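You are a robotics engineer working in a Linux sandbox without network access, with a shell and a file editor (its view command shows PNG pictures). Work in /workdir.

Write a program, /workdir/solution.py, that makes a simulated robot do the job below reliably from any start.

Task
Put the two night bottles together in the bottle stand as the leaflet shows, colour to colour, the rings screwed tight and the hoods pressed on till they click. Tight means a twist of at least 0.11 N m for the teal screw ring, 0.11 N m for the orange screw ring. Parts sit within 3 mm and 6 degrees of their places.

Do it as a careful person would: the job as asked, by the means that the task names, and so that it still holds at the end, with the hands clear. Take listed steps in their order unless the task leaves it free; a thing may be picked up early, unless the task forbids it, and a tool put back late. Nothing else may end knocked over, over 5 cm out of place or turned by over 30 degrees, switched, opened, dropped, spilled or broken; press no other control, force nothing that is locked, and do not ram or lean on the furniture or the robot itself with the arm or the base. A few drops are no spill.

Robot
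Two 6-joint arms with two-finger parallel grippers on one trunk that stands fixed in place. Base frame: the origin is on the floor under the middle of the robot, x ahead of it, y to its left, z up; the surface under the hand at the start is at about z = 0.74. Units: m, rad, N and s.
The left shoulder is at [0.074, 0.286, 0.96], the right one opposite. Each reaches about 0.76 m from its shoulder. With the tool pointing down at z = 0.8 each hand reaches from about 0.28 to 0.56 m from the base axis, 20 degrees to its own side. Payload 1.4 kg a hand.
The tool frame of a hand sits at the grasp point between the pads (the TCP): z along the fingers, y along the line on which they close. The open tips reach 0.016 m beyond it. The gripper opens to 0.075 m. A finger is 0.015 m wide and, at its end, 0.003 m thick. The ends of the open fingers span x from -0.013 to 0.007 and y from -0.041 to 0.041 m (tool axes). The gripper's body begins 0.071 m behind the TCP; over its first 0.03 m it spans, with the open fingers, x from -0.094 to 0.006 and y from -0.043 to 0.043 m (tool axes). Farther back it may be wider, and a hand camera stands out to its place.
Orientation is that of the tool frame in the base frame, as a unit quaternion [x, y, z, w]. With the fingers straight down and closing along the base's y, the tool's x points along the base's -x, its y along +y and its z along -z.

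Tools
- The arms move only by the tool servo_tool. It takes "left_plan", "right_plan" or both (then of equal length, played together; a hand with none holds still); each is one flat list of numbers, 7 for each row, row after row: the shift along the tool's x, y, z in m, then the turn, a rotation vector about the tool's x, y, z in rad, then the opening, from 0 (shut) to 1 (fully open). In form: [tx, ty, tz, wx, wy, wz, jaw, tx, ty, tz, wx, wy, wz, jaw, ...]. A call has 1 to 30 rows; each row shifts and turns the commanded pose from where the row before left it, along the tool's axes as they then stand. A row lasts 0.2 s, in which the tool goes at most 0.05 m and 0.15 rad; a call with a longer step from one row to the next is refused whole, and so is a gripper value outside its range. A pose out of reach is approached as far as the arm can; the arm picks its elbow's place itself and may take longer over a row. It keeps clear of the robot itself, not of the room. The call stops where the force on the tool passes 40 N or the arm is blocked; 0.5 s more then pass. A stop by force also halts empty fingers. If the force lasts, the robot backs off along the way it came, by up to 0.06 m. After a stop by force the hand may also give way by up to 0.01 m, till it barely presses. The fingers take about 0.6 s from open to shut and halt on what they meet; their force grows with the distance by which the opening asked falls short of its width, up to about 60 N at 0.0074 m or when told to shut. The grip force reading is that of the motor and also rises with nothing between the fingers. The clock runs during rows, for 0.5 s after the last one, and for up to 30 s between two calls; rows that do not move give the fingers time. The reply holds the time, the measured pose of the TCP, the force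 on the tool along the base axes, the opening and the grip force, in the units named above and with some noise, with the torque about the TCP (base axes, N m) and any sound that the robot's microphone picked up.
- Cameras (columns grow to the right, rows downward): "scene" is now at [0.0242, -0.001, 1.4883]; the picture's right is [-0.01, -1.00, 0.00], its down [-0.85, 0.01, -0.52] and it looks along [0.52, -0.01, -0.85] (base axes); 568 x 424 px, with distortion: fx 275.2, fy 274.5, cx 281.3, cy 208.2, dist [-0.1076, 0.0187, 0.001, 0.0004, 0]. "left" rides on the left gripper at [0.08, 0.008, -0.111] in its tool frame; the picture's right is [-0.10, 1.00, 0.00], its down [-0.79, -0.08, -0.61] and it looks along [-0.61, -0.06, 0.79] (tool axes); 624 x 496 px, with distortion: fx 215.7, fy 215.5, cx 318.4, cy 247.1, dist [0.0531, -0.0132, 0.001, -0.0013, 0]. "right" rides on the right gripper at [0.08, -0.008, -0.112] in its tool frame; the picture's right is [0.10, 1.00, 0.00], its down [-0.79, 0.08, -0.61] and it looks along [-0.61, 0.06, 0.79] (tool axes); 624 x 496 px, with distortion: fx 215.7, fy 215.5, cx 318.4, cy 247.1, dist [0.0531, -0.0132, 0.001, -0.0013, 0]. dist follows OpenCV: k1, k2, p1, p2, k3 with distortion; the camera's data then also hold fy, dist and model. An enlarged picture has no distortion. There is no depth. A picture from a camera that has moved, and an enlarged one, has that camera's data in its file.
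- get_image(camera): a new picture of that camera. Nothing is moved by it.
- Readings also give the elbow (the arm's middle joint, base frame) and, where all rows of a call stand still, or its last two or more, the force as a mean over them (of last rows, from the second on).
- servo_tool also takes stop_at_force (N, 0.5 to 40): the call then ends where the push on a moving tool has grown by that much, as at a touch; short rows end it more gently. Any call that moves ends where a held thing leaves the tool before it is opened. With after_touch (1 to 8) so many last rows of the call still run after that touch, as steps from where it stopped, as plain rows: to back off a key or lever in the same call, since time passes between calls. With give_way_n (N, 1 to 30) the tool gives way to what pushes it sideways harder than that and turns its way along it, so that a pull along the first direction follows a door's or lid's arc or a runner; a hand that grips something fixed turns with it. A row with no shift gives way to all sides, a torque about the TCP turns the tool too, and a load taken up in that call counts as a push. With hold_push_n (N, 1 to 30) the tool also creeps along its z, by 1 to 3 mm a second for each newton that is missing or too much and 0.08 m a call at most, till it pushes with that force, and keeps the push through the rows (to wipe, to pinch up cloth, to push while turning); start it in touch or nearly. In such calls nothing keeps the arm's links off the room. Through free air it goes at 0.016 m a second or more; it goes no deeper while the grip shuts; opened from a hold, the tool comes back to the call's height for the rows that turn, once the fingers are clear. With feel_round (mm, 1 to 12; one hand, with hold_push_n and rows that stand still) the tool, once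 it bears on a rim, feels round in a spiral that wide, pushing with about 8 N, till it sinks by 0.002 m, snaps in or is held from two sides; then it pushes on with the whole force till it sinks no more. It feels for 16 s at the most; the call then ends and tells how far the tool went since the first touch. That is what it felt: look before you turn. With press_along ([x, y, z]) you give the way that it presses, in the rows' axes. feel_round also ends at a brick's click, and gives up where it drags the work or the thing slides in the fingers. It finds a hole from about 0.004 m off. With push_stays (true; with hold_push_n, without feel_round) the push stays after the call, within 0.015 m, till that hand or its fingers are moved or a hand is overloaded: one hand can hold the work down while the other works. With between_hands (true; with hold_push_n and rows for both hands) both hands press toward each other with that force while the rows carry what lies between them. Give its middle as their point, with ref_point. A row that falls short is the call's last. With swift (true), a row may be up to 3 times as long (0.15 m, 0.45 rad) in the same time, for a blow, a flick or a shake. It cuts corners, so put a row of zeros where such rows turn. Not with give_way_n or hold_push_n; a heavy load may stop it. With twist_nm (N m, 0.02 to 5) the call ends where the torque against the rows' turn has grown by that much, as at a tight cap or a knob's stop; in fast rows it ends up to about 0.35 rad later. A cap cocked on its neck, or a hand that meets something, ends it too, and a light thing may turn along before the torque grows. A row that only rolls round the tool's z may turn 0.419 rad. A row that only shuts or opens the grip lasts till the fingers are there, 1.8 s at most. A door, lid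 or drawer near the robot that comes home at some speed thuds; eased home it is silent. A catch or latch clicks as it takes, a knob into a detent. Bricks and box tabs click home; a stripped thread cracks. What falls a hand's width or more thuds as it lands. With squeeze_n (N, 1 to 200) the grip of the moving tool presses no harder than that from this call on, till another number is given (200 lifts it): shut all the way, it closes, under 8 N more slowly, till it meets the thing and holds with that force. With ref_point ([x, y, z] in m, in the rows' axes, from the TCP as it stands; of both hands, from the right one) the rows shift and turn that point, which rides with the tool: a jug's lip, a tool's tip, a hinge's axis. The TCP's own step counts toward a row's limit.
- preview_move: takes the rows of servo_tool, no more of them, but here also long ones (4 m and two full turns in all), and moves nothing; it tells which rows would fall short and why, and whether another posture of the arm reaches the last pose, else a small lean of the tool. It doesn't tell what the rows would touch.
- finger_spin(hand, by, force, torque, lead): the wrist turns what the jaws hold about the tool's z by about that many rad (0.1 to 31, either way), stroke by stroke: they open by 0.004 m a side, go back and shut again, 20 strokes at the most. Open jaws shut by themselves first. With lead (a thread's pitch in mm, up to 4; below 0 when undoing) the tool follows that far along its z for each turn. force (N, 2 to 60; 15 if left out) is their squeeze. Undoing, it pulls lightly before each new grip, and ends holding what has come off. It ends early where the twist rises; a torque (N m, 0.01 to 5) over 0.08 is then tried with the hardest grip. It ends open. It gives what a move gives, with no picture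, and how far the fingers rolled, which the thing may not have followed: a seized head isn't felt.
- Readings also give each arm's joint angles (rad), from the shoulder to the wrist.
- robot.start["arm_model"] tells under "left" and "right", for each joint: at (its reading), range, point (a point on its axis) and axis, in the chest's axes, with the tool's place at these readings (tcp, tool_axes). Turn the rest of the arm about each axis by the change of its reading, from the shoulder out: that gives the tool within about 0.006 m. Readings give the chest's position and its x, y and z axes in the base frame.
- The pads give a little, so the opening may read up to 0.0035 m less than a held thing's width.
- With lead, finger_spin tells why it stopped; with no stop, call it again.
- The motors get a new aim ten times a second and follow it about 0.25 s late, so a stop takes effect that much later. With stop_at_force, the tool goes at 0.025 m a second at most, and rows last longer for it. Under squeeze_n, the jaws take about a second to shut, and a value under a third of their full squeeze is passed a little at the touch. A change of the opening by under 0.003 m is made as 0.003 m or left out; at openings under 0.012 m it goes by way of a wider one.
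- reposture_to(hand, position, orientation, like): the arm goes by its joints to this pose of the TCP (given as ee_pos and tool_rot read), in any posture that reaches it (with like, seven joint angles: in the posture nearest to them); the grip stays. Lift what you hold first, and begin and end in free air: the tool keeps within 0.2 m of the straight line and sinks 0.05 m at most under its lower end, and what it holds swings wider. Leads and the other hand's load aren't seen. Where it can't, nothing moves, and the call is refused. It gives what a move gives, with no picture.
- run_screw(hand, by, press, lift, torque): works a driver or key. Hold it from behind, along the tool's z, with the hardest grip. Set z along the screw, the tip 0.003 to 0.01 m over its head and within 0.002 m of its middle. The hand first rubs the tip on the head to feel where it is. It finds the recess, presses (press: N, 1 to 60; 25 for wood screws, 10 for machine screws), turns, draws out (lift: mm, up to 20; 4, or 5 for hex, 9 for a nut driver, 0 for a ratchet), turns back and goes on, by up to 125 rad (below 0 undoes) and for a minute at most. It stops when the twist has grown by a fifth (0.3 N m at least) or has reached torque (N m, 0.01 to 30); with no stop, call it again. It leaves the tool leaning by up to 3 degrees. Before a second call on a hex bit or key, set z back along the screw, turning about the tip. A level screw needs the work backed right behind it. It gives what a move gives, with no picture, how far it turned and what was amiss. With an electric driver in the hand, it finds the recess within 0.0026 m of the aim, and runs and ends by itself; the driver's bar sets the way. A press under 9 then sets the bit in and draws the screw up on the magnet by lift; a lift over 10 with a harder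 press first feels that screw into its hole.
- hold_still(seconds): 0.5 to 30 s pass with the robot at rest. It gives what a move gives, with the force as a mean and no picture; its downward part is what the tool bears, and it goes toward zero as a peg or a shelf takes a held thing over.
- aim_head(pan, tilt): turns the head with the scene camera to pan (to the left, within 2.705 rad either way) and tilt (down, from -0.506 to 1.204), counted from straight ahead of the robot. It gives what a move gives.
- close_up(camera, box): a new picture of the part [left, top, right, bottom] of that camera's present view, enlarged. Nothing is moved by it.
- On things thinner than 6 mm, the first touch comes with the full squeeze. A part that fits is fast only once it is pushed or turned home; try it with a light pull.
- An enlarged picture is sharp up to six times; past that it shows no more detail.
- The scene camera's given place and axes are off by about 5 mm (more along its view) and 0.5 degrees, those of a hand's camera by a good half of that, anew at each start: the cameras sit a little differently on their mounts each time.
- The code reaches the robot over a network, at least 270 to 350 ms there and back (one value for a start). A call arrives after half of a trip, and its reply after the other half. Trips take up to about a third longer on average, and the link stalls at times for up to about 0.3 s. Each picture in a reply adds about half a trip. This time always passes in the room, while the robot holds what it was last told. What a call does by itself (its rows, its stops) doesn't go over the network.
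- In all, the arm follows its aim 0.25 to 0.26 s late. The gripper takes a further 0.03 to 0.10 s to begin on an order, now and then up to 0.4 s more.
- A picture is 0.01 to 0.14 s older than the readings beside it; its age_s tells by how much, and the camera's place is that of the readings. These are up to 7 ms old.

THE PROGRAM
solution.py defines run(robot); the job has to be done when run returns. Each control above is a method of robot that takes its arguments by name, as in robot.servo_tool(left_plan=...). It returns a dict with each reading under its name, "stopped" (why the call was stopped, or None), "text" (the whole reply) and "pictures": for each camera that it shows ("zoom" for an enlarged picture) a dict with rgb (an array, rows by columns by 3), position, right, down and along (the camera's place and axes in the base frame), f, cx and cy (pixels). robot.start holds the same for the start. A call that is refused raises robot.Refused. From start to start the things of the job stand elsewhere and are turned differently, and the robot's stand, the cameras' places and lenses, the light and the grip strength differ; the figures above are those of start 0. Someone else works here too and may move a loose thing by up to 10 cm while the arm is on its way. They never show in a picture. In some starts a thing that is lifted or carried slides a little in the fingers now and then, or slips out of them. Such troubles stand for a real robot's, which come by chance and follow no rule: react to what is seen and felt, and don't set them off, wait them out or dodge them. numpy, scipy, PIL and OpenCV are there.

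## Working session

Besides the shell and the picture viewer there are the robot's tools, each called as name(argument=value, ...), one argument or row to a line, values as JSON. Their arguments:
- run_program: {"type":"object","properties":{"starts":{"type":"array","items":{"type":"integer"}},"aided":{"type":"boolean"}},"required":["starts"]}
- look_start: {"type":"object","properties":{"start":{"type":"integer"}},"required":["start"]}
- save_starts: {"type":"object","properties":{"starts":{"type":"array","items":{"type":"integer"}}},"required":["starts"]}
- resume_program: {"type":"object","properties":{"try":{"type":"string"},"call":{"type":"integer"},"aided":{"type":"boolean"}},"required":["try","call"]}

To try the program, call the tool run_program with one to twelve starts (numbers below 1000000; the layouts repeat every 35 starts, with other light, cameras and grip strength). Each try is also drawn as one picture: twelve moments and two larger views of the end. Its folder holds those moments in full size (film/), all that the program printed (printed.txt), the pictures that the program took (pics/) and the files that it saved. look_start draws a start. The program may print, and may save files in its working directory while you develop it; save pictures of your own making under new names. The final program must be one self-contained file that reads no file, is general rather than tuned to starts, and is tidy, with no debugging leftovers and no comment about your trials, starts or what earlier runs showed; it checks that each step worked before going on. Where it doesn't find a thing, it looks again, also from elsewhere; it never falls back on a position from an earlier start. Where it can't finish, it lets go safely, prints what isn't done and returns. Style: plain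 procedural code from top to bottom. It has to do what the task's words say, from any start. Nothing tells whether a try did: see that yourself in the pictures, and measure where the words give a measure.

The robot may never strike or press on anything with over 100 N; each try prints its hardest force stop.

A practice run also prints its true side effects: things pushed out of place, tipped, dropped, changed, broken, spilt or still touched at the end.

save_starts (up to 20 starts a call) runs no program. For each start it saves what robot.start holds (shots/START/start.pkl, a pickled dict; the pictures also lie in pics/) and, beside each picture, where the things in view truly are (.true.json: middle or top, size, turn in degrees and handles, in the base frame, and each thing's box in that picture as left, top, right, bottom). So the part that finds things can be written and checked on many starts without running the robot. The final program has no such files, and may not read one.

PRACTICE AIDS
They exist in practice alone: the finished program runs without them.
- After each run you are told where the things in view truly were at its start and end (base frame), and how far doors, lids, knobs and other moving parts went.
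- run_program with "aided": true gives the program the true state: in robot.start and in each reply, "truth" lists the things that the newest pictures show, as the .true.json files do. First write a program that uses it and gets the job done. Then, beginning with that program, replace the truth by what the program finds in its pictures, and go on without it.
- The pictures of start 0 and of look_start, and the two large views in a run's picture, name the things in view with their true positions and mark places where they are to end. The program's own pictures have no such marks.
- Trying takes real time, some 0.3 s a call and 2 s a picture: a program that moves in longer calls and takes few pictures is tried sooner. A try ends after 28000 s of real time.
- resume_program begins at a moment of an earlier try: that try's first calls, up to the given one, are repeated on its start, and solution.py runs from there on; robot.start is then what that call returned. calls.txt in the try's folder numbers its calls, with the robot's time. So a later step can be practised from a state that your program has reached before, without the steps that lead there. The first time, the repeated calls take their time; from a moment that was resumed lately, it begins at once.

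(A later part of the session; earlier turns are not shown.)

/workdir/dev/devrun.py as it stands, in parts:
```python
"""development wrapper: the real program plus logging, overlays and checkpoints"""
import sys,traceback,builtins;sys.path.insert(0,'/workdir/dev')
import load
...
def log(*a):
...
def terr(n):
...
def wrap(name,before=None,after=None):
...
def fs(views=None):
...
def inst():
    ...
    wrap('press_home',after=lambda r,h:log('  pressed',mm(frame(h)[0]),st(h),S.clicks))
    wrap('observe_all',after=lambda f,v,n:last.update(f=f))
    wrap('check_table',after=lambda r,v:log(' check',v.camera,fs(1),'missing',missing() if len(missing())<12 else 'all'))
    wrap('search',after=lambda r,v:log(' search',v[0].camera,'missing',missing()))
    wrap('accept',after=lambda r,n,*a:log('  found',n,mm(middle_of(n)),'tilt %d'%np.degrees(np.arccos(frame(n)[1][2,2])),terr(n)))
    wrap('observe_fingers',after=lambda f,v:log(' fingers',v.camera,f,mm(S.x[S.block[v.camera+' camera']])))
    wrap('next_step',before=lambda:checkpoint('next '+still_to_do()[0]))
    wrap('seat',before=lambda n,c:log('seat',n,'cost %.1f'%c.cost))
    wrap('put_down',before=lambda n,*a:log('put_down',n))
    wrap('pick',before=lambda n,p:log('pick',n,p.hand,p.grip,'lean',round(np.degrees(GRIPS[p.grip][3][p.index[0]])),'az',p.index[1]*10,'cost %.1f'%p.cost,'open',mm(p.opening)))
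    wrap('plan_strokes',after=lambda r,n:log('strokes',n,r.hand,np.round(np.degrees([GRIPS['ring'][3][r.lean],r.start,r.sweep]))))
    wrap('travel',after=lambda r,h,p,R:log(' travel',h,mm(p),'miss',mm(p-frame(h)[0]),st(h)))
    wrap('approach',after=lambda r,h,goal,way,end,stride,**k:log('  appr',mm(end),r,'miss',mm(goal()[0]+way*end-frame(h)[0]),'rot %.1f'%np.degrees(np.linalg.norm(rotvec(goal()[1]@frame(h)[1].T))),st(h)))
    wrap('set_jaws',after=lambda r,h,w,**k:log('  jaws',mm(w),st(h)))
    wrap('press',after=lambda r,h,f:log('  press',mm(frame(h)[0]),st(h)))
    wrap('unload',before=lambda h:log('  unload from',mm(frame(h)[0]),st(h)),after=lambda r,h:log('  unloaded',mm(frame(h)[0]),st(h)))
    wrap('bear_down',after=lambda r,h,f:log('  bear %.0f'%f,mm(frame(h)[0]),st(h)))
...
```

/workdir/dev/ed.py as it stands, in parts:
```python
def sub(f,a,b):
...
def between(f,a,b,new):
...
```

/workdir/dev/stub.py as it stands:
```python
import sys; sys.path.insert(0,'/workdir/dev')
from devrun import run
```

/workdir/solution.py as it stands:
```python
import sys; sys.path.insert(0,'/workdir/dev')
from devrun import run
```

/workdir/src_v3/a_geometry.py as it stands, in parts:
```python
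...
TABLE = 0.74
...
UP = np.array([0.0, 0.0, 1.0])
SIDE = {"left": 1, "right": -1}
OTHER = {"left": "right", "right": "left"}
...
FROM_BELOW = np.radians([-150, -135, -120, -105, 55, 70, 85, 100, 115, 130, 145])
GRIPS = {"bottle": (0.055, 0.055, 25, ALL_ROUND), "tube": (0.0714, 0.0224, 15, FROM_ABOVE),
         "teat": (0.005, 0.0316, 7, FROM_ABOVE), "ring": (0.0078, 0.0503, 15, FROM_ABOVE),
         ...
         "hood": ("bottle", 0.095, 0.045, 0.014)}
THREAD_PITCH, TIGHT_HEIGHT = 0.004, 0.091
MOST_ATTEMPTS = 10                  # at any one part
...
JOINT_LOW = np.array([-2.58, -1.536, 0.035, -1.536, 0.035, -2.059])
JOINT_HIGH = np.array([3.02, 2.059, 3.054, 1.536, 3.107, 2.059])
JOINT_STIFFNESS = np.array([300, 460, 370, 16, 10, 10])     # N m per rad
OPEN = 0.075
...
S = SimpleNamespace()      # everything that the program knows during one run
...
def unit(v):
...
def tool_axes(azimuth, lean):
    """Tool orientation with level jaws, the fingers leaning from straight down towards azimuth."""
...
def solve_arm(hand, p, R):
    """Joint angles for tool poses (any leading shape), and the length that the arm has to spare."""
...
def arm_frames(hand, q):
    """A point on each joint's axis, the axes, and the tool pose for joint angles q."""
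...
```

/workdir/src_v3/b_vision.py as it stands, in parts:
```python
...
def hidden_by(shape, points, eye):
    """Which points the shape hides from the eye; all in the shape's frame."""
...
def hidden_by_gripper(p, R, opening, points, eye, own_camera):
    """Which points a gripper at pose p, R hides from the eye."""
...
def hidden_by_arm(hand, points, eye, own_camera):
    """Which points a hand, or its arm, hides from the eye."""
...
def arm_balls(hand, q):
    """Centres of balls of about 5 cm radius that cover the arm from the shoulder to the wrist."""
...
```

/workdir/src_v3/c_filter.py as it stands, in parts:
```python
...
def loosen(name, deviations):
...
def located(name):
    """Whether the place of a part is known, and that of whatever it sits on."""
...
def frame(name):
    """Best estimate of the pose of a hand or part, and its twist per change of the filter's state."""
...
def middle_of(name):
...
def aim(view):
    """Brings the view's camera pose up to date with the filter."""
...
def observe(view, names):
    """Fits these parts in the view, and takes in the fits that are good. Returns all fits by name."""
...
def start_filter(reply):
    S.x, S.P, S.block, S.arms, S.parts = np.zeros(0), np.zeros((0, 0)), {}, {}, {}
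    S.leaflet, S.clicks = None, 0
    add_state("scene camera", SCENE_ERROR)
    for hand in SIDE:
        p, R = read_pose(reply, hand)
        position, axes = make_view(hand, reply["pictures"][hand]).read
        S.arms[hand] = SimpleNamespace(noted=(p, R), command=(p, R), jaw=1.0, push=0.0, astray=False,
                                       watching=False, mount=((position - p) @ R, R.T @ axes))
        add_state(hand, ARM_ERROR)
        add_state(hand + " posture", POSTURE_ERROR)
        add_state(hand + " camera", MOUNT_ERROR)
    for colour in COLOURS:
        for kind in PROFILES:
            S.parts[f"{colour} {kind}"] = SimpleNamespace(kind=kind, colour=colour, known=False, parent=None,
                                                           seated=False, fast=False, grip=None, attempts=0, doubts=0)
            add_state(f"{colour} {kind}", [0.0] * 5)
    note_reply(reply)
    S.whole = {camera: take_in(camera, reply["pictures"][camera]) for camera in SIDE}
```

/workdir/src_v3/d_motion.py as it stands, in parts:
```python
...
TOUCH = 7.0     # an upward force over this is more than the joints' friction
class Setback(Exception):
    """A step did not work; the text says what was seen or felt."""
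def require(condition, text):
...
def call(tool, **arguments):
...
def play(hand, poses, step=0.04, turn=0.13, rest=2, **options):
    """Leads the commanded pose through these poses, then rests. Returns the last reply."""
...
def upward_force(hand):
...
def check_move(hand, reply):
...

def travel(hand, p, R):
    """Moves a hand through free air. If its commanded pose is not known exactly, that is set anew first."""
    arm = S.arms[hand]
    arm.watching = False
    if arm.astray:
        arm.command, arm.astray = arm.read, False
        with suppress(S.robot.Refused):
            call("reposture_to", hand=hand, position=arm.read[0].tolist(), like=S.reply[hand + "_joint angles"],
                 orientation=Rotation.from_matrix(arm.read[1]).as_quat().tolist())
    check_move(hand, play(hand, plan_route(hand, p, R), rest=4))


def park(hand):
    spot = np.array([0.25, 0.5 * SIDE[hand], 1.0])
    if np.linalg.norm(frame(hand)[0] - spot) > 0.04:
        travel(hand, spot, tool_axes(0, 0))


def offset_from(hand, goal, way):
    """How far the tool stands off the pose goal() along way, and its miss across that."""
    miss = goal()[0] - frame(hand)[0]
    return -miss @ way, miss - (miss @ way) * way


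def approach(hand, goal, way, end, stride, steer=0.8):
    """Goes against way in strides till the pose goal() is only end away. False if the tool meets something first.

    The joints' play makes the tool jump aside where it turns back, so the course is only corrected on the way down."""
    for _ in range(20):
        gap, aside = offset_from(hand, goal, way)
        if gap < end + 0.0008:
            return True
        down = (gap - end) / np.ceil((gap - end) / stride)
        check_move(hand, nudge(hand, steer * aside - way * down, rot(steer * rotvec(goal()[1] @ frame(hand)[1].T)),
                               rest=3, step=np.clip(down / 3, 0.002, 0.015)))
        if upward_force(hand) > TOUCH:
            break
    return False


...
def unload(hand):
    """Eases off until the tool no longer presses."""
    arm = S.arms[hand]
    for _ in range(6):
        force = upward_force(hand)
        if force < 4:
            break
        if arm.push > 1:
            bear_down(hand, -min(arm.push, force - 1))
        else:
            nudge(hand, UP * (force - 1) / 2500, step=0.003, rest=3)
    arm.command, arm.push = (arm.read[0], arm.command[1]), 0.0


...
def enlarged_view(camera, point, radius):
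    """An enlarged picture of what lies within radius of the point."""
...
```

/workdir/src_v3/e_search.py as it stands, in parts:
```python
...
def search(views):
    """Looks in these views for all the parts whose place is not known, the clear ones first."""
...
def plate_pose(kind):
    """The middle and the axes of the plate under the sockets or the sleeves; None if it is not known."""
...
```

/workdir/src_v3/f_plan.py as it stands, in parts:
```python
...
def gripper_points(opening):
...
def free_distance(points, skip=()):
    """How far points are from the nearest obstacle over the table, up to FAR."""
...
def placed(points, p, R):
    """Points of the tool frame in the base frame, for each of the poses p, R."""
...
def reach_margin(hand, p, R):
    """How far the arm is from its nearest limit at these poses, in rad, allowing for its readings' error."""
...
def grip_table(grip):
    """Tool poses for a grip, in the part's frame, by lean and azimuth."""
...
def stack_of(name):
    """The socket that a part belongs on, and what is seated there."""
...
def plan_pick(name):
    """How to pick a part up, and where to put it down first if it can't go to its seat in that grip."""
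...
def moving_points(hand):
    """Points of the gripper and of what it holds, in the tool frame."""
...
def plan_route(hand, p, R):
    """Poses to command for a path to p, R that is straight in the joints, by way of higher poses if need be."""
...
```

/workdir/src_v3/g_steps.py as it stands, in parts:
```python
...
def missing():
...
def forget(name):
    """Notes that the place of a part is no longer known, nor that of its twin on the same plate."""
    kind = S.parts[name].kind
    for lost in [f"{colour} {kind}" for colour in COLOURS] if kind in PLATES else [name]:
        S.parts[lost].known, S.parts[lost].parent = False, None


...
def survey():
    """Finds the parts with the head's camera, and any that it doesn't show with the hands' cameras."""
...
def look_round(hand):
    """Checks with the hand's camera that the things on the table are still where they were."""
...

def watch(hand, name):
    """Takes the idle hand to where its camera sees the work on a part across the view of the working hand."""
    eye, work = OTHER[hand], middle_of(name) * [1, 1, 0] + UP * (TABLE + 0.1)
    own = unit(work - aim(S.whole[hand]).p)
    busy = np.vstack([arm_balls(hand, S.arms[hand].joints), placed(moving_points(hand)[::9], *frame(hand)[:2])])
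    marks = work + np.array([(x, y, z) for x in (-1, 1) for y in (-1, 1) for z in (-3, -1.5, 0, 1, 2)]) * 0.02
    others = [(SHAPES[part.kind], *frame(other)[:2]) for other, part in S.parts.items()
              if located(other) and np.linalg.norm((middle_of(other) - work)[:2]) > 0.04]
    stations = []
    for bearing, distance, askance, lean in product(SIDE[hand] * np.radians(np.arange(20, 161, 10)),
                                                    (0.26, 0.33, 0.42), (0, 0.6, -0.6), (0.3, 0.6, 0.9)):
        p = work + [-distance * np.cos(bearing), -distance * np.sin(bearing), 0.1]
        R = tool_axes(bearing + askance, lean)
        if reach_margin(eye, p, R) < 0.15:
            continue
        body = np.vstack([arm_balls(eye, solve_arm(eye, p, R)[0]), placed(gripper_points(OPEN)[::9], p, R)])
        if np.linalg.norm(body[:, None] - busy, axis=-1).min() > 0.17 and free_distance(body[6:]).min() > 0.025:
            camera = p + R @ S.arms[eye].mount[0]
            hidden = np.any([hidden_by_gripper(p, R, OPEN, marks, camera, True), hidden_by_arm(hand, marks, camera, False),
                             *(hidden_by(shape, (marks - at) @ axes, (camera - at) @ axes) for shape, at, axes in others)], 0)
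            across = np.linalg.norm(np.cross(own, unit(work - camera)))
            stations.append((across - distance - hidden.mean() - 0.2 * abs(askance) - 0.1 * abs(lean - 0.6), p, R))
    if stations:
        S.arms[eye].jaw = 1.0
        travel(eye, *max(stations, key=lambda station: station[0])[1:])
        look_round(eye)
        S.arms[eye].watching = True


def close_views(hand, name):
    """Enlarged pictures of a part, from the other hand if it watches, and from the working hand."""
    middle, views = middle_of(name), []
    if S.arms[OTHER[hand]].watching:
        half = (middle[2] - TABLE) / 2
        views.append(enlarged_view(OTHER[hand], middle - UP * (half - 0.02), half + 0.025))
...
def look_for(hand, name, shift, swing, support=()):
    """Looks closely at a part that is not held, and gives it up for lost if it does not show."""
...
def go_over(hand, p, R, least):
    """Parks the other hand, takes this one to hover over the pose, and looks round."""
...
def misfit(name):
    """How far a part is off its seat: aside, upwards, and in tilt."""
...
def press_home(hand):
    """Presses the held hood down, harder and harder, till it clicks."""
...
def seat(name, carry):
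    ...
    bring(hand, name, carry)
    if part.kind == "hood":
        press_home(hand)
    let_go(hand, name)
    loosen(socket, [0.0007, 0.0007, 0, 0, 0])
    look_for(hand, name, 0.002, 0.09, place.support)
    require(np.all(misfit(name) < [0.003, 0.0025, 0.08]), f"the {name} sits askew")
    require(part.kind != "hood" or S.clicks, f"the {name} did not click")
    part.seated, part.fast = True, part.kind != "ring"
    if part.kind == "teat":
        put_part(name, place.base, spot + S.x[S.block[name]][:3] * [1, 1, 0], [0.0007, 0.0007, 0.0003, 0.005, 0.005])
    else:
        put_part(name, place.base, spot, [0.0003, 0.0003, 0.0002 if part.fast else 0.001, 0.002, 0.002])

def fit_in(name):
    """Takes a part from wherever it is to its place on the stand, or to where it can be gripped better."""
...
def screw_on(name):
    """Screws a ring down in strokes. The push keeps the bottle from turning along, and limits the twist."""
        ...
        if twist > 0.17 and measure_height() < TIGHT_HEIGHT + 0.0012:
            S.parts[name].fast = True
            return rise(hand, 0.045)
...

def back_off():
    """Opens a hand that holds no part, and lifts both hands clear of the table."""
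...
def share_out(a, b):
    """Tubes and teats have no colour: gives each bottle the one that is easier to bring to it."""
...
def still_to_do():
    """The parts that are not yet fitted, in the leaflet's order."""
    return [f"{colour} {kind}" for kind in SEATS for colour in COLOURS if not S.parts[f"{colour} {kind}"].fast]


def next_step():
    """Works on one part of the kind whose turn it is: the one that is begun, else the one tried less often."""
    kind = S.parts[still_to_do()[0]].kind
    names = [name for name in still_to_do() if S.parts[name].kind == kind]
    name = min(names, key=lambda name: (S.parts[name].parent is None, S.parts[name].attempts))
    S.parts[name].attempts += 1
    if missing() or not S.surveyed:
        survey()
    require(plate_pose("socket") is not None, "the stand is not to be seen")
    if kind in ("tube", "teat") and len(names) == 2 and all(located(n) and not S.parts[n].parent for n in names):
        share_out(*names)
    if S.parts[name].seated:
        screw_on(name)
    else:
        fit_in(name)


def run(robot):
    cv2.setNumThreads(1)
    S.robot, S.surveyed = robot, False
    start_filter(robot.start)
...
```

```bash
cd /workdir; cat > dev/miss1.py <<'E'
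import re,glob,sys,numpy as np
for d in sorted(glob.glob(f'/workdir/runs/{sys.argv[1]}_start*')):
    for l in open(d+'/log.txt'):
        m=re.search(r'travel .* miss (\[[^\]]*\])',l)
        if (m and np.linalg.norm(eval(m[1]))>15) or re.search('leant|out of reach|PRINT|Traceback|Error|blocked|stopped.*force',l): print(d[-11:],l.strip()[:200])
E
python3 dev/miss1.py 030 | grep -v "Both bottles"; sed -n 390,425p runs/030_start10/log.txt | cut -c1-220
```

```text
030_start10 #76   TEXT left hand out of reach, approached as far as the arm can: row 15 (row 15: the arm would meet the other arm; short by 0.024 m and 0.052 rad)
030_start10 #76  travel left [18.4, 119.3, 940.0] miss [-216.5, -77.1, -35.1] F [2.9, -2.6, 1.2] T [-0.03, 0.12, -0.03] o 0.075/0.1
030_start10 #80   TEXT right hand out of reach, approached as far as the arm can: row 3 (row 3: the arm would meet the other arm; short by 0.003 m and 0.0 rad)
030_start10 #172   TEXT left hand out of reach, approached as far as the arm can: row 12 (row 12: the arm would meet the other arm; short by 0.003 m and 0.0 rad)
030_start10 #172  travel left [24.1, 128.2, 940.0] miss [-228.6, -101.5, -44.0] F [2.7, -1.7, 0.6] T [0.0, 0.08, -0.05] o 0.075/0.1
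030_start10 #472   TEXT left hand out of reach, approached as far as the arm can: row 12 (row 12: the arm would meet the other arm; short by 0.005 m and 0.0 rad)
030_start10 #472  travel left [24.5, 128.3, 940.0] miss [-229.9, -98.4, -46.1] F [3.3, -1.7, 2.3] T [-0.06, 0.09, -0.03] o 0.0747/0.0
030_start10 #531  travel right [250.0, -500.0, 1000.0] miss [-7.4, 7.3, 67.5] F [-1.9, 2.1, -0.3] T [0.03, 0.02, -0.02] o 0.0632/0.1
030_start10 #535  travel right [435.3, -157.5, 940.0] miss [-3.7, 5.4, 39.0] F [0.0, 0.2, 0.8] T [-0.07, 0.05, -0.03] o 0.075/0.0
030_start10 #602  travel right [250.0, -500.0, 1000.0] miss [-8.6, 10.0, 69.2] F [3.1, -2.6, 0.2] T [0.01, -0.06, 0.04] o 0.075/0.1
030_start10 #630  travel right [250.0, -500.0, 1000.0] miss [-6.6, 9.0, 68.6] F [0.9, -1.5, -1.3] T [0.02, -0.04, 0.04] o 0.075/0.0
030_start10 #633  travel right [287.8, -213.9, 940.0] miss [-2.5, 6.2, 37.3] F [2.3, -1.9, 0.5] T [-0.07, 0.09, -0.04] o 0.075/0.0
030_start10 #676  travel right [440.0, -308.4, 874.9] miss [0.2, -4.3, 55.9] F [-4.5, -0.2, 0.6] T [0.01, -0.05, 0.09] o 0.075/0.0
030_start10 #695   TEXT left hand out of reach, approached as far as the arm can: row 13 (row 13: the arm would meet the other arm; short by 0.009 m and 0.017 rad)
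030_start10 #695  travel left [24.8, 122.4, 940.0] miss [-223.4, -96.8, -43.0] F [2.5, -1.4, 1.4] T [-0.06, 0.08, 0.02] o 0.075/0.1
030_start10 #718 PRINT the right hand meets something on its way down
030_start10 #724   TEXT right hand out of reach, approached as far as the arm can: row 11 (row 11: joint 4 at its end (1 is at the shoulder); short by 0.005 m and 0.122 rad)
030_start10 #724  travel right [250.0, -500.0, 1000.0] miss [-25.9, -565.9, 67.2] F [-1.4, 1.9, 39.3] T [-0.75, -3.6, 0.18] o 0.0561/16.9
030_start14 #37   TEXT right hand out of reach, approached as far as the arm can: row 25 (row 25: the arm would meet the robot's body; short by 0.012 m and 0.035 rad) the right forearm leant on something, up to 8
030_start14 #37  travel right [12.0, -97.8, 940.0] miss [-72.8, 2.5, -12.1] F [12.2, 2.7, 0.7] T [-0.01, -0.06, 0.01] o 0.075/0.0
030_start14 #41   TEXT the right forearm leant on something, up to 18 N hardest press of base, trunk or arm so far: 84 N stops so far: 1
030_start14 #42   TEXT the right forearm leant on something, up to 12 N hardest press of base, trunk or arm so far: 84 N stops so far: 1
030_start14 #43   TEXT the right forearm leant on something, up to 12 N hardest press of base, trunk or arm so far: 84 N stops so far: 1
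030_start14 #44   TEXT the right forearm leant on something, up to 12 N hardest press of base, trunk or arm so far: 84 N stops so far: 1
030_start14 #45   TEXT the right forearm leant on something, up to 12 N hardest press of base, trunk or arm so far: 84 N stops so far: 1
030_start14 #46   TEXT the right forearm leant on something, up to 12 N hardest press of base, trunk or arm so far: 84 N stops so far: 1
030_start14 #47   TEXT the right forearm leant on something, up to 12 N hardest press of base, trunk or arm so far: 84 N stops so far: 1
030_start14 #50   TEXT the right forearm leant on something, up to 12 N hardest press of base, trunk or arm so far: 84 N stops so far: 1
030_start14 #51   TEXT the right forearm leant on something, up to 12 N hardest press of base, trunk or arm so far: 84 N stops so far: 1
030_start14 #52   TEXT the right forearm leant on something, up to 12 N hardest press of base, trunk or arm so far: 84 N stops so far: 1
030_start14 #53   TEXT the right forearm leant on something, up to 12 N hardest press of base, trunk or arm so far: 84 N stops so far: 1
030_start14 #54   TEXT the right forearm leant on something, up to 12 N hardest press of base, trunk or arm so far: 84 N stops so far: 1
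030_start14 #55   TEXT the right forearm leant on something, up to 12 N hardest press of base, trunk or arm so far: 84 N stops so far: 1
030_start14 #56   TEXT the right forearm leant on something, up to 12 N hardest press of base, trunk or arm so far: 84 N stops so far: 1
030_start14 #57   TEXT the right forearm leant on something, up to 12 N hardest press of base, trunk or arm so far: 84 N stops so far: 1
030_start14 #58   TEXT the right forearm leant on something, up to 12 N hardest press of base, trunk or arm so far: 84 N stops so far: 1
030_start14 #61   TEXT the right forearm leant on something, up to 12 N hardest press of base, trunk or arm so far: 84 N stops so far: 1
030_start14 #62   TEXT the right forearm leant on something, up to 12 N hardest press of base, trunk or arm so far: 84 N stops so far: 1
030_start14 #65   TEXT the right forearm leant on something, up to 12 N hardest press of base, trunk or arm so far: 84 N stops so far: 1
030_start14 #66   TEXT the right forearm leant on something, up to 12 N hardest press of base, trunk or arm so far: 84 N stops so far: 1
030_start14 #422   TEXT hardest press of base, trunk or arm so far: 84 N stops so far: 2 stopped in row 7 (right hand): the arm was blocked; the commanded pose is now the measured one
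030_start14 #422 PRINT the right hand stopped in row 7 (right hand): the arm was blocked; the commanded pose is now the measured one
030_start15 #692  travel left [374.6, 265.1, 940.0] miss [12.0, -4.5, 10.0] F [3.4, 1.6, 0.5] T [0.01, 0.1, 0.02] o 0.075/0.0
030_start18 #134 PRINT the jaws did not close on the teal tube as they should
030_start21 #185 PRINT the jaws did not close on the orange tube as they should
030_start21 #196 PRINT no longer in the same place: orange tube
030_start21 #339 PRINT no longer in the same place: orange ring
030_start21 #353 PRINT no longer in the same place: orange ring
030_start21 #501   TEXT right hand out of reach, approached as far as the arm can: row 26 (row 26: the arm would meet the robot's body; short by 0.013 m and 0.035 rad)
030_start21 #501  travel right [18.7, -127.7, 940.0] miss [-63.3, -6.8, -9.0] F [0.9, 1.4, 1.6] T [-0.07, 0.06, 0.02] o 0.0744/0.1
030_start21 #645   TEXT left hand out of reach, approached as far as the arm can: row 27 (row 27: the arm would meet the robot's body; short by 0.024 m and 0.052 rad)
030_start21 #645  travel left [-10.0, 38.3, 940.0] miss [-78.5, -8.0, -32.9] F [1.2, -0.4, 2.1] T [0.08, 0.06, -0.03] o 0.0748/0.0
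030_start21 #731   TEXT right hand out of reach, approached as far as the arm can: row 26 (row 26: the arm would meet the robot's body; short by 0.013 m and 0.035 rad)
030_start21 #731  travel right [15.6, -125.5, 940.0] miss [-67.4, -4.9, -9.6] F [-1.2, 1.3, 1.3] T [-0.08, 0.03, 0.04] o 0.0744/0.0
030_start25 #126 PRINT no longer in the same place: teal tube
030_start25 #729  travel right [250.0, -500.0, 1000.0] miss [7.0, -6.8, -15.1] F [-1.5, 2.4, -1.7] T [0.03, 0.03, -0.04] o 0.0688/0.0
030_start27 #143 PRINT the jaws did not close on the teal tube as they should
030_start27 #178   TEXT left hand out of reach, approached as far as the arm can: row 2 (row 2: joint 4 at its end (1 is at the shoulder); short by 0.005 m and 0.0 rad)
030_start30 #34 PRINT no longer in the same place: orange bottle
/030_start8 #384   TEXT left hand out of reach, approached as far as the arm can: row 25 (row 25: the arm would meet the robot's body; short by 0.017 m and 0.035 rad)
/030_start8 #384  travel left [49.4, 10.6, 940.0] miss [-37.1, -7.2, 1.4] F [-1.0, -2.0, 0.4] T [0.08, 0.09, -0.07] o 0.0745/0.1
#601 CHECKPOINT next teal hood t 1273.9 cpu 74
#601 pick teal hood left hood lean 10 az 0 cost 0.7 open 75.0
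#602  travel right [250.0, -500.0, 1000.0] miss [-8.6, 10.0, 69.2] F [3.1, -2.6, 0.2] T [0.01, -0.06, 0.04] o 0.075/0.1
#604  travel left [514.6, 264.4, 875.0] miss [1.2, -1.5, -2.4] F [-2.3, -0.1, 1.0] T [0.04, 0.09, 0.03] o 0.0747/0.0
#605  check left thoo:0.69/0 osle:0.59/0 tsle:0.71/1 missing []
#610   appr 0 True miss [-0.1, 0.1, -0.4] rot 0.1 F [-0.5, -0.1, 1.8] T [0.01, 0.06, 0.05] o 0.0747/0.1
#611  look True teal hood thoo:0.73/0 x  [0.3, -0.7] true [524, 276, 767] t0 est-true [-8.3, -11.4, -1.3]
#613   appr 22.0 True miss [0.4, -0.3, 0.1] rot 0.3 F [-1.2, 0.0, 1.7] T [0.02, 0.05, 0.0] o 0.0747/0.0
#614  look True teal hood thoo:0.72/0 x  [0.4, -0.9] true [524, 276, 767] t0 est-true [-8.2, -11.2, -1.4]
#617   appr 8.0 True miss [0.0, -0.3, -0.5] rot 0.3 F [-5.8, 0.2, 1.3] T [-0.04, 0.06, -0.03] o 0.0747/0.0
#618  look True teal hood thoo:0.68/0 x  [0.4, -0.8] true [524, 276, 767] t0 est-true [-7.9, -11.1, -1.4]
#621   appr 0 True miss [-1.2, -0.8, 1.0] rot 0.2 F [-5.3, 0.2, 1.2] T [-0.01, 0.01, -0.06] o 0.0747/0.0
#622   rise F [1.6, 0.0, -2.7] T [-0.02, -0.04, -0.04] o 0.0747/0.1
#627   appr 0 True miss [-0.1, -0.4, 0.1] rot 0.4 F [-4.5, -0.2, 1.8] T [0.06, 0.09, 0.02] o 0.0747/0.0
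#628   jaws 0 F [-1.2, 0.1, 2.3] T [0.08, 0.06, 0.01] o 0.0518/14.9
#629   rise F [0.6, -0.2, -2.2] T [0.07, -0.06, 0.0] o 0.0518/14.7
#629 seat teal hood cost 0.4
#630  travel right [250.0, -500.0, 1000.0] miss [-6.6, 9.0, 68.6] F [0.9, -1.5, -1.3] T [0.02, -0.04, 0.04] o 0.075/0.0
#631  travel left [379.4, 27.3, 938.2] miss [1.4, -0.4, 1.5] F [5.4, -4.2, 1.1] T [0.02, 0.01, 0.04] o 0.0518/14.5
#632  check left otea:0.69/0 orin:0.88/1 trin:0.56/1 obot:0.85/0 tbot:0.87/0 osoc:0.63/0 tsoc:0.63/6 osle:0.80/3 tsle:0.63/0 ohoo:0.73/1 missing []
#633  travel right [287.8, -213.9, 940.0] miss [-2.5, 6.2, 37.3] F [2.3, -1.9, 0.5] T [-0.07, 0.09, -0.04] o 0.075/0.0
#634  check right orin:0.65/0 ttea:0.95/1 trin:0.63/0 obot:0.75/0 tbot:0.73/0 osoc:0.79/1 tsoc:0.83/1 tsle:0.75/1 osle:0.73/0 missing []
#634  watch True
#636  look True teal hood tsoc:0.77/2 tbot:0.47/4 ttea:0.53/1 trin:0.69/3 thoo:0.88/5 | trin:0.67/1 thoo:0.68/4 x [6.3, -0.1, 31.2] [-0.0, -0.6] true [382, 38, 933] t2 est-true [-5.4, -7.6, -0.7]
#640   appr 49.0 True miss [-2.0, 0.9, -0.7] rot 0.5 F [-4.9, 4.3, -2.0] T [0.03, -0.03, 0.04] o 0.0518/15.0
#643   appr 27.0 True miss [0.5, 0.5, 0.3] rot 0.2 F [-0.0, 0.0, 1.2] T [0.0, -0.02, 0.03] o 0.0564/18.5
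#645  look True teal hood tsoc:0.72/8 tbot:0.46/0 trin:0.71/0 thoo:0.78/5 | tbot:0.75/0 trin:0.83/1 thoo:0.70/2 x [6.4, -0.1, 31.0] [0.1, -0.3] true [383, 35, 903] t2 est-true [-5.1, -8.0, -1.6]
#649   appr 16.0 True miss [1.6, -0.1, 3.1] rot 0.4 F [3.5, -3.1, 0.2] T [0.06, 0.04, 0.01] o 0.0564/18.9
#650   rise F [-0.5, 0.3, -2.5] T [-0.03, -0.07, 0.04] o 0.0564/18.6
#655   appr 16.0 True miss [-0.5, 0.3, 0.4] rot 0.0 F [0.2, -0.3, 1.3] T [0.02, 0.03, 0.03] o 0.0564/18.4
#660   appr 0 True miss [-0.9, 0.4, 0.1] rot 0.3 F [-0.3, 0.3, 1.6] T [0.04, 0.04, 0.02] o 0.0564/18.6
#662  look True teal hood tsoc:0.69/14 tbot:0.52/0 trin:0.76/1 thoo:0.65/4 | tsoc:0.91/1 tbot:0.69/7 trin:0.93/2 thoo:0.67/3 x [6.5, -0.1, 30.8] [0.1, -0.6] true [384, 34, 876] t1 est-true [-5.5, -7.1, -1.7]
#663   jaws 0 F [-0.8, 0.2, 2.2] T [0.01, 0.03, 0.01] o 0.0561/43.3
#664   bear 5 [379.5, 26.3, 877.4] F [3.2, -2.7, 8.3] T [0.0, -0.01, 0.03] o 0.0561/43.9
#665   bear 5 [379.8, 26.6, 876.7] F [0.1, -0.2, 8.9] T [-0.03, -0.03, 0.04] o 0.0561/43.7
#666   bear 5 [379.5, 26.4, 876.1] F [-1.9, 1.4, 12.0] T [-0.04, -0.04, 0.03] o 0.0561/43.5
```

```bash
cd /workdir; sed -n 314,338p runs/030_start10/log.txt | cut -c1-220; awk '/^#(49[0-9]|52[0-9]|53[01]) /,/^$/' runs/030_start10/texts.txt | grep "^#\|right_ee_pos" | cut -c1-170 | head -50
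```

```text
#467   appr 0 True miss [-0.3, -0.2, 0.2] rot 0.1 F [-4.1, -1.2, 1.4] T [0.0, 0.08, 0.0] o 0.0719/0.0
#468   jaws 0 F [-1.0, -0.1, 1.1] T [0.01, 0.01, -0.01] o 0.0502/12.1
#469   rise F [1.2, -0.3, -2.0] T [0.03, -0.02, 0.01] o 0.0502/11.7
#469 seat orange ring cost 0.3
#470  travel right [268.7, 41.3, 930.9] miss [-0.9, 2.6, 2.4] F [3.0, 5.3, 0.7] T [-0.06, 0.01, -0.02] o 0.0502/12.9
#471  check right otea:0.67/0 ttea:0.49/8 trin:0.59/0 obot:0.72/5 tbot:0.84/0 osoc:0.58/4 tsoc:0.68/0 tsle:0.69/5 osle:0.69/3 missing []
#472   TEXT left hand out of reach, approached as far as the arm can: row 12 (row 12: the arm would meet the other arm; short by 0.005 m and 0.0 rad)
#472  travel left [24.5, 128.3, 940.0] miss [-229.9, -98.4, -46.1] F [3.3, -1.7, 2.3] T [-0.06, 0.09, -0.03] o 0.0747/0.0
#473  check left otea:0.79/1 otub:0.80/0 obot:0.85/1 osoc:0.67/0 tbot:0.94/4 tsoc:0.71/0 thoo:0.65/4 missing []
#473  watch True
#475  look True orange ring osoc:0.87/4 obot:0.71/2 otub:0.77/1 otea:0.72/2 orin:1.00/0 | obot:0.43/3 otub:0.63/1 otea:0.44/1 orin:0.19/3! x [8.6, 0.1, 25.1] [-0.0, -1.2] true [272, 46, 910] t2 est-true [-4.4, -9.6, -1.9
#495   appr 49.0 False miss [1.1, 0.4, -1.9] rot 0.5 F [-0.8, -1.4, 0.2] T [0.0, 0.06, 0.01] o 0.0502/11.8
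#500   appr 23.0 True miss [0.3, -1.2, 1.1] rot 0.3 F [0.5, 0.7, 1.6] T [0.0, 0.04, 0.03] o 0.0502/12.0
#502  look True orange ring osoc:0.86/4 obot:0.71/3 | osoc:0.88/4 obot:0.69/4 otea:0.57/1 orin:0.68/0 x [4.6, -0.0, 23.1] [0.2, 0.8] true [273, 52, 880] t2 est-true [-4.4, -7.1, -2.8]
#504   appr 12.0 True miss [0.3, 0.0, -0.3] rot 0.4 F [2.1, 4.6, -0.1] T [-0.04, 0.02, 0.0] o 0.0502/13.0
#524   appr 0 False miss [0.2, -1.2, -4.0] rot 0.3 F [-0.3, -0.7, 0.3] T [-0.07, 0.02, 0.0] o 0.0502/12.6
#526  look True orange ring osoc:0.87/3 obot:0.75/3 | osoc:0.87/0 obot:0.67/4 otea:0.62/2 orin:0.76/0 x [4.5, -0.0, 23.2] [0.2, 0.9] true [273, 50, 862] t1 est-true [-4.6, -6.6, -2.9]
#526   unload from [268.2, 43.5, 874.3] F [-0.3, -0.7, 0.3] T [-0.07, 0.02, 0.0] o 0.0502/12.6
#526   unloaded [268.2, 43.5, 874.3] F [-0.3, -0.7, 0.3] T [-0.07, 0.02, 0.0] o 0.0502/12.6
#527   jaws 63.3 F [0.3, 1.1, 0.7] T [-0.05, 0.0, -0.01] o 0.0632/0.0
#528   rise F [-0.3, 0.5, -2.2] T [0.03, -0.05, -0.06] o 0.0632/0.0
#530  look True orange ring osoc:0.88/2 obot:0.72/3 orin:0.79/1 | osoc:0.90/2 obot:0.67/6 otea:0.51/2 orin:0.64/1 x [0.1, 0.1, 95.6] [-0.1, 0.2] true [273, 49, 857] t0 est-true [-4.7, -7.5, -1.1]
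#530 CHECKPOINT next orange ring t 1096.5 cpu 64
#530 strokes orange ring left [ 10.  50. 150.]
#531  travel right [250.0, -500.0, 1000.0] miss [-7.4, 7.3, 67.5] F [-1.9, 2.1, -0.3] T [0.03, 0.02, -0.02] o 0.0632/0.1
#490 servo_tool {'right_plan': (5, [-0.0004, -0.0005, 0.0022, 0.0052, 0.0031, -0.0023], 0.0)}
right_ee_pos: [0.2713, 0.0547, 0.9302]
#491 servo_tool {'right_plan': (5, [-0.0004, -0.0005, 0.0022, 0.0054, 0.0034, -0.0002], 0.0)}
right_ee_pos: [0.2713, 0.0547, 0.9301]
#492 servo_tool {'right_plan': (5, [-0.0004, -0.0005, 0.0021, 0.0054, 0.0034, -0.0002], 0.0)}
right_ee_pos: [0.2713, 0.0548, 0.93]
#493 servo_tool {'right_plan': (5, [-0.0003, -0.0005, 0.002, 0.0054, 0.0034, -0.0002], 0.0)}
right_ee_pos: [0.2713, 0.0548, 0.93]
#494 servo_tool {'right_plan': (5, [-0.0003, -0.0005, 0.002, 0.0054, 0.0034, -0.0002], 0.0)}
right_ee_pos: [0.2714, 0.0546, 0.93]
#495 servo_tool {'right_plan': (5, [-0.0004, -0.0003, 0.002, 0.0054, 0.0034, -0.0002], 0.0)}
right_ee_pos: [0.2714, 0.0546, 0.93]
#496 servo_tool {'right_plan': (7, [0.0005, 0.0008, 0.0093, 0.0054, 0.0034, -0.0002], 0.0)}
right_ee_pos: [0.2714, 0.0549, 0.9286]
#497 servo_tool {'right_plan': (7, [0.0006, 0.0006, 0.0088, 0.0053, 0.0036, -0.0001], 0.0)}
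right_ee_pos: [0.2718, 0.0555, 0.9249]
#498 servo_tool {'right_plan': (7, [0.0014, 0.0011, 0.0113, 0.0043, 0.0053, -0.0002], 0.0)}
right_ee_pos: [0.2714, 0.0567, 0.9135]
#499 servo_tool {'right_plan': (7, [0.0018, 0.0004, 0.0116, -0.0001, 0.004, 0.0035], 0.0)}
right_ee_pos: [0.272, 0.057, 0.9036]
#520 servo_tool {'right_plan': (6, [0.0006, 0.0006, 0.0041, 0.0, 0.0, 0.0], 0.0)}
right_ee_pos: [0.2717, 0.0544, 0.8829]
#521 servo_tool {'right_plan': (6, [0.0006, 0.0006, 0.0041, 0.0, 0.0, 0.0], 0.0)}
right_ee_pos: [0.2717, 0.0544, 0.8828]
#522 servo_tool {'right_plan': (6, [0.0006, 0.0006, 0.004, 0.0, 0.0, 0.0], 0.0)}
right_ee_pos: [0.2717, 0.0544, 0.8828]
#523 servo_tool {'right_plan': (6, [0.0006, 0.0006, 0.004, 0.0, 0.0, 0.0], 0.0)}
right_ee_pos: [0.2717, 0.0544, 0.8827]
#524 servo_tool {'right_plan': (6, [0.0006, 0.0006, 0.0039, 0.0, 0.0, 0.0], 0.0)}
right_ee_pos: [0.2717, 0.0545, 0.8827]
#525 close_up {'camera': 'left', 'box': [53, 147, 227, 285]}
#526 close_up {'camera': 'right', 'box': [217, 135, 415, 292]}
#527 servo_tool {'right_plan': (4, [0.0, 0.0, 0.0, 0.0, 0.0, 0.0], 0.844)}
right_ee_pos: [0.272, 0.0541, 0.8824]
#528 servo_tool {'right_plan': (8, [-0.0077, -0.0068, -0.0489, 0.0, 0.0, 0.0], 0.844)}
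right_ee_pos: [0.2758, 0.051, 0.9294]
#529 close_up {'camera': 'left', 'box': [55, 149, 224, 283]}
#530 close_up {'camera': 'right', 'box': [242, 109, 404, 238]}
#531 servo_tool {'right_plan': (29, [0.306, -0.5126, -0.0765, -0.0004, 0.2199, 1.0502], 0.844)}
right_ee_pos: [0.2626, -0.5028, 0.9359]
```

```bash
cd /workdir/dev; cat > /tmp/e1.py <<'E'
import sys;sys.path.insert(0,'/workdir/dev')
from ed import *
sub('src/a_geometry.py','"tube": (0.0714, 0.0224','"tube": (0.0728, 0.0224')
sub('src/a_geometry.py','JOINT_HIGH = np.array([3.02, 2.059, 3.054, 1.536, 3.107, 2.059])','JOINT_HIGH = np.array([1.3, 2.059, 3.054, 1.536, 3.107, 2.059])     # the first keeps the arm off the head\'s mast')
sub('src/a_geometry.py','THREAD_PITCH, TIGHT_HEIGHT','SITS_RIGHT = [0.003, 0.0025, 0.08]  # how far a part may be off its seat: aside, upwards, and in tilt\nTHREAD_PITCH, TIGHT_HEIGHT')
sub('src/c_filter.py','''            S.parts[f"{colour} {kind}"] = SimpleNamespace(kind=kind, colour=colour, known=False, parent=None,
                                                           seated=False, fast=False, grip=None, attempts=0, doubts=0)
''','''            S.parts[f"{colour} {kind}"] = SimpleNamespace(kind=kind, colour=colour, known=False, parent=None, grip=None,
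                                                           seated=False, clicked=False, done=False, attempts=0, doubts=0)
''')
between('src/d_motion.py','def travel(','def offset_from','''def travel(hand, p, R):
    """Moves a hand through free air. If its commanded pose is not known exactly, that is set anew first."""
    arm = S.arms[hand]
    arm.watching = False
    for _ in range(2):
        if arm.astray:
            arm.command, arm.astray = arm.read, False
            with suppress(S.robot.Refused):
                call("reposture_to", hand=hand, position=arm.read[0].tolist(), like=S.reply[hand + "_joint angles"],
                     orientation=Rotation.from_matrix(arm.read[1]).as_quat().tolist())
        check_move(hand, play(hand, plan_route(hand, p, R), rest=4))
        if np.linalg.norm(frame(hand)[0] - p) < 0.03:
            return
        arm.astray = True
    raise Setback(f"the {hand} hand does not get through")


def park(hand):
    """Takes a hand aside. If the other one stands by to watch, that one leaves first."""
    if S.arms[OTHER[hand]].watching:
        park(OTHER[hand])
    spot = np.array([0.25, 0.5 * SIDE[hand], 1.0])
    if np.linalg.norm(frame(hand)[0] - spot) > 0.04:
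        travel(hand, spot, tool_axes(0, 0))


''')
sub('src/d_motion.py','''        if upward_force(hand) > TOUCH:
            break
    return False
''','''        require((S.arms[hand].read[0] - S.arms[hand].command[0]) @ way < 0.02, f"the {hand} hand is held up")
        if upward_force(hand) > TOUCH:
            break
    return False
''')
sub('src/d_motion.py','''    arm.command, arm.push = (arm.read[0], arm.command[1]), 0.0
''','''    arm.push = 0.0
    if arm.astray:
        arm.command = arm.read[0], arm.command[1]
''')
between('src/g_steps.py','def watch(','def close_views','''def keeps_apart(hand, q, busy):
    """Whether an arm stays clear of these points on its way to the joint angles q."""
    body = np.vstack([np.vstack([arm_balls(hand, at), placed(gripper_points(OPEN)[::9], *arm_frames(hand, at)[2:])])
                      for at in np.linspace(q, S.arms[hand].joints, 8, endpoint=False)])
    return np.linalg.norm(body[:, None] - busy, axis=-1).min() > 0.17


def watch(hand, name):
    """Takes the idle hand to where its camera sees the work on a part across the view of the working hand."""
    eye, work = OTHER[hand], middle_of(name) * [1, 1, 0] + UP * (TABLE + 0.1)
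    own = unit(work - aim(S.whole[hand]).p)
    busy = np.vstack([arm_balls(hand, S.arms[hand].joints), placed(moving_points(hand)[::9], *frame(hand)[:2])])
    marks = work + np.array([(x, y, z) for x in (-1, 1) for y in (-1, 1) for z in (-3, -1.5, 0, 1, 2)]) * 0.02
    others = [(SHAPES[part.kind], *frame(other)[:2]) for other, part in S.parts.items()
              if located(other) and np.linalg.norm((middle_of(other) - work)[:2]) > 0.04]
    stations = []
    for bearing, distance, askance, lean in product(SIDE[hand] * np.radians(np.arange(20, 161, 10)),
                                                    (0.26, 0.33, 0.42), (0, 0.6, -0.6), (0.3, 0.6, 0.9)):
        p = work + [-distance * np.cos(bearing), -distance * np.sin(bearing), 0.1]
        R = tool_axes(bearing + askance, lean)
        if reach_margin(eye, p, R) > 0.15 and free_distance(placed(gripper_points(OPEN)[::3], p, R)).min() > 0.025:
            camera = p + R @ S.arms[eye].mount[0]
            hidden = np.any([hidden_by_gripper(p, R, OPEN, marks, camera, True), hidden_by_arm(hand, marks, camera, False),
                             *(hidden_by(shape, (marks - at) @ axes, (camera - at) @ axes) for shape, at, axes in others)], 0)
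            across = np.linalg.norm(np.cross(own, unit(work - camera)))
            stations.append((across - distance - hidden.mean() - 0.2 * abs(askance) - 0.1 * abs(lean - 0.6), p, R))
    for _, p, R in sorted(stations, key=lambda station: -station[0]):
        if keeps_apart(eye, solve_arm(eye, p, R)[0], busy):
            S.arms[eye].jaw = 1.0
            travel(eye, p, R)
            look_round(eye)
            S.arms[eye].watching = True
            return


''')
sub('src/g_steps.py','S.parts[lost].known, S.parts[lost].parent = False, None','S.parts[lost].known, S.parts[lost].seated, S.parts[lost].parent = False, False, None')
sub('src/g_steps.py','''    if part.kind == "hood":
        press_home(hand)
''','''    if part.kind == "hood":
        press_home(hand)
        part.clicked |= S.clicks > 0
''')
sub('src/g_steps.py','''    require(np.all(misfit(name) < [0.003, 0.0025, 0.08]), f"the {name} sits askew")
    require(part.kind != "hood" or S.clicks, f"the {name} did not click")
    part.seated, part.fast = True, part.kind != "ring"
''','''    require(np.all(misfit(name) < SITS_RIGHT), f"the {name} sits askew")
    require(part.kind != "hood" or part.clicked, f"the {name} did not click")
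    part.seated, part.done = True, part.kind not in ("ring", "hood")
''')
sub('src/g_steps.py','0.0002 if part.fast else 0.001','0.001 if part.kind == "ring" else 0.0002')
sub('src/g_steps.py','S.parts[name].fast = True','S.parts[name].done = True')
sub('src/g_steps.py','''S.parts[f"{colour} {kind}"].fast]''','''S.parts[f"{colour} {kind}"].done]''')
sub('src/g_steps.py','''def back_off():''','''def inspect(name):
    """Looks whether a hood still stands over its socket: with the head's camera, and in doubt from close by."""
    part, support = S.parts[name], stack_of(name)
    for hand in SIDE:
        park(hand)
    loosen(support[0], [0.001, 0.001, 0, 0, 0])
    fit = observe(enlarged_view("scene", middle_of(name) - UP * 0.05, 0.11), [support[0], name]).get(name)
    if fit is None or not fit.good:
        plan = plan_pick(name)[0]
        offset, hold = (table[plan.index] for table in grip_table(plan.grip))
        go_over(plan.hand, frame(name)[0] + offset, hold, 0.07)
        watch(plan.hand, name)
        look_for(plan.hand, name, 0.01, 0.15, support)
        part.seated = np.all(misfit(name) < SITS_RIGHT)
        require(part.seated, f"the {name} no longer sits right")
    part.done = True


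def back_off():''')
between('src/g_steps.py','def next_step','def run(','''def next_step():
    """Works on one part of the kind whose turn it is: the one that is begun, else the one tried less often."""
    kind = S.parts[still_to_do()[0]].kind
    parts = {name: S.parts[name] for name in still_to_do() if S.parts[name].kind == kind}
    name = min(parts, key=lambda n: (kind == "hood" and parts[n].seated, parts[n].parent is None, parts[n].attempts))
    parts[name].attempts += 1
    if missing() or not S.surveyed:
        survey()
    require(plate_pose("socket") is not None, "the stand is not to be seen")
    if kind in ("tube", "teat") and sum(part.known and part.parent is None for part in parts.values()) == 2:
        share_out(*parts)
    if not parts[name].seated:
        fit_in(name)
    elif kind == "ring":
        screw_on(name)
    else:
        inspect(name)


''')
sub('dev/devrun.py',"    wrap('put_down',","    wrap('inspect',before=lambda n:log('inspect',n),after=lambda r,n:log('inspected',n,fs(1),terr(n)))\n    wrap('put_down',")
E
python3 /tmp/e1.py; grep -n "\.fast" ../src/*.py *.py; cat st2.py; cat plan1.py
```

```text
from st1 import *
restore(sys.argv[1],sys.argv[2]);n=sys.argv[3]
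t=time.process_time()
try:
    p,stops=plan_pick(n)
    print(p.hand,p.grip,'lean',round(np.degrees(GRIPS[p.grip][3][p.index[0]])),'az',p.index[1]*10,'cost %.1f'%p.cost,'open',p.opening,'stops',stops and len(stops))
    if stops:
        pose=frame(n)[:2];picks=rate_picks(n,pose,[p.grip])
        r=[(q.cost,np.round(s.pose()[0],3),round(np.degrees(np.arccos(s.pose()[1][2,2]))),s.cost) for s in stops for q in [plan_move(n,picks,s)] if q]
        for x in sorted(r,key=lambda x:x[0])[:5]: print(x)
except Setback as e: print(e)
print('cpu',time.process_time()-t)
from load import *
WS=pickle.load(open('/workdir/dev/worlds.pkl','rb'));d=pickle.load(open(f'/workdir/shots/0/start.pkl','rb'))
def setup(s):
    W,L=WS[s];start_filter(d);S.leaflet=L if s else None
    for n,(p,R) in W.items(): put_part(n,None,p,[.001]*5,R)
    for p in S.parts.values(): p.seated=False
    for k in('tube','teat'):
        a,b=(f'{c} {k}' for c in COLOURS)
        if a in W and b in W and (W[a][0][1]-W[b][0][1])*(W['teal socket'][0][1]-W['orange socket'][0][1])<0:
            put_part(a,None,W[b][0],[.001]*5,W[b][1]);put_part(b,None,W[a][0],[.001]*5,W[a][1])
def desc(n):
    try: pl,st=plan_pick(n)
    except Setback: return 'NONE'
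    return '%s%d/%.1f%s%s'%(pl.hand[0],round(np.degrees(GRIPS[pl.grip][3][pl.index[0]])),pl.cost,'n' if pl.opening<jaw_widths(pl.grip)[0] else '','[%s]'%pl.grip if st else '')
if __name__=='__main__':
  for s in map(int,sys.argv[1:]) if sys.argv[1:] else range(35):
    setup(s);t0=time.time();o=[]
    for k,(base,h,depth,_) in SEATS.items():
        for c in COLOURS:
            n=f'{c} {k}';b=f'{c} {base}'
            if not S.parts[n].known: continue
            o.append(f'{c[0]}{k[:2]}:'+desc(n))
            put_part(n,b,UP*h,[.001]*5);S.parts[n].seated=True
    print(s,'%.0fs'%(time.time()-t0),' '.join(o))
```

```bash
cd /workdir; cp dev/stub.py solution.py; cd dev; timeout 500 python3 plan1.py 0 7 8 10 14 21 31 32
```

```text
0 1s tbo:r20/1.1 obo:r28/1.4 ttu:r28/1.2 otu:r43/2.4 tte:l20/0.8 ote:r10/0.6 tri:l10/0.5 ori:r20/0.9 tho:l43/2.1 oho:r20/0.9
7 2s tbo:l10/0.5 obo:r20/1.1 ttu:r50/17.4 otu:l36/1.8 tte:l20/1.0 ote:l20/1.1 tri:l10/0.5 ori:r36/1.8 tho:l10/0.7 oho:l20/1.0
8 2s tbo:l28/1.2 obo:r36/1.6 ttu:r28/1.2 otu:l20/0.9 tte:r0/0.4 ote:l20/0.9 tri:l28/1.2 ori:r0/0.7 tho:l28/1.2 oho:r20/0.8
10 2s tbo:l10/0.8 obo:r28/1.4 ttu:r36/1.7 otu:r10/0.6 tte:NONE ote:l28/1.3 tri:l0/0.6 ori:r10/0.6 tho:l10/0.8 oho:r10/0.6
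14 2s tbo:l28/1.4 obo:r10/0.8 ttu:l10/0.5 otu:r20/0.9 tte:l10/0.6 ote:r0/0.6 tri:l0/0.4 ori:r50/2.6 tho:l28/1.6 oho:r28/1.2
21 2s tbo:l0/0.3 obo:r0/0.6 ttu:l10/0.5 otu:l28/1.3 tte:l10/0.6 ote:r28/1.2 tri:l10/0.5 ori:r0/0.4 tho:l28/1.2 oho:r28/1.2
31 2s tbo:l28/1.2 obo:r43/2.3 ttu:l10/0.8 otu:r28/1.6 tte:l10/0.6 ote:l20/1.0 tri:l20/0.8 ori:r28/1.3 tho:l0/0.8 oho:r28/1.4
32 2s tbo:l20/1.0 obo:l0/0.6 ttu:l10/0.6 otu:l20/0.8 tte:l0/0.6 ote:l28/1.5 tri:l10/0.5 ori:r36/1.7 tho:l20/1.0 oho:l20/1.0
```

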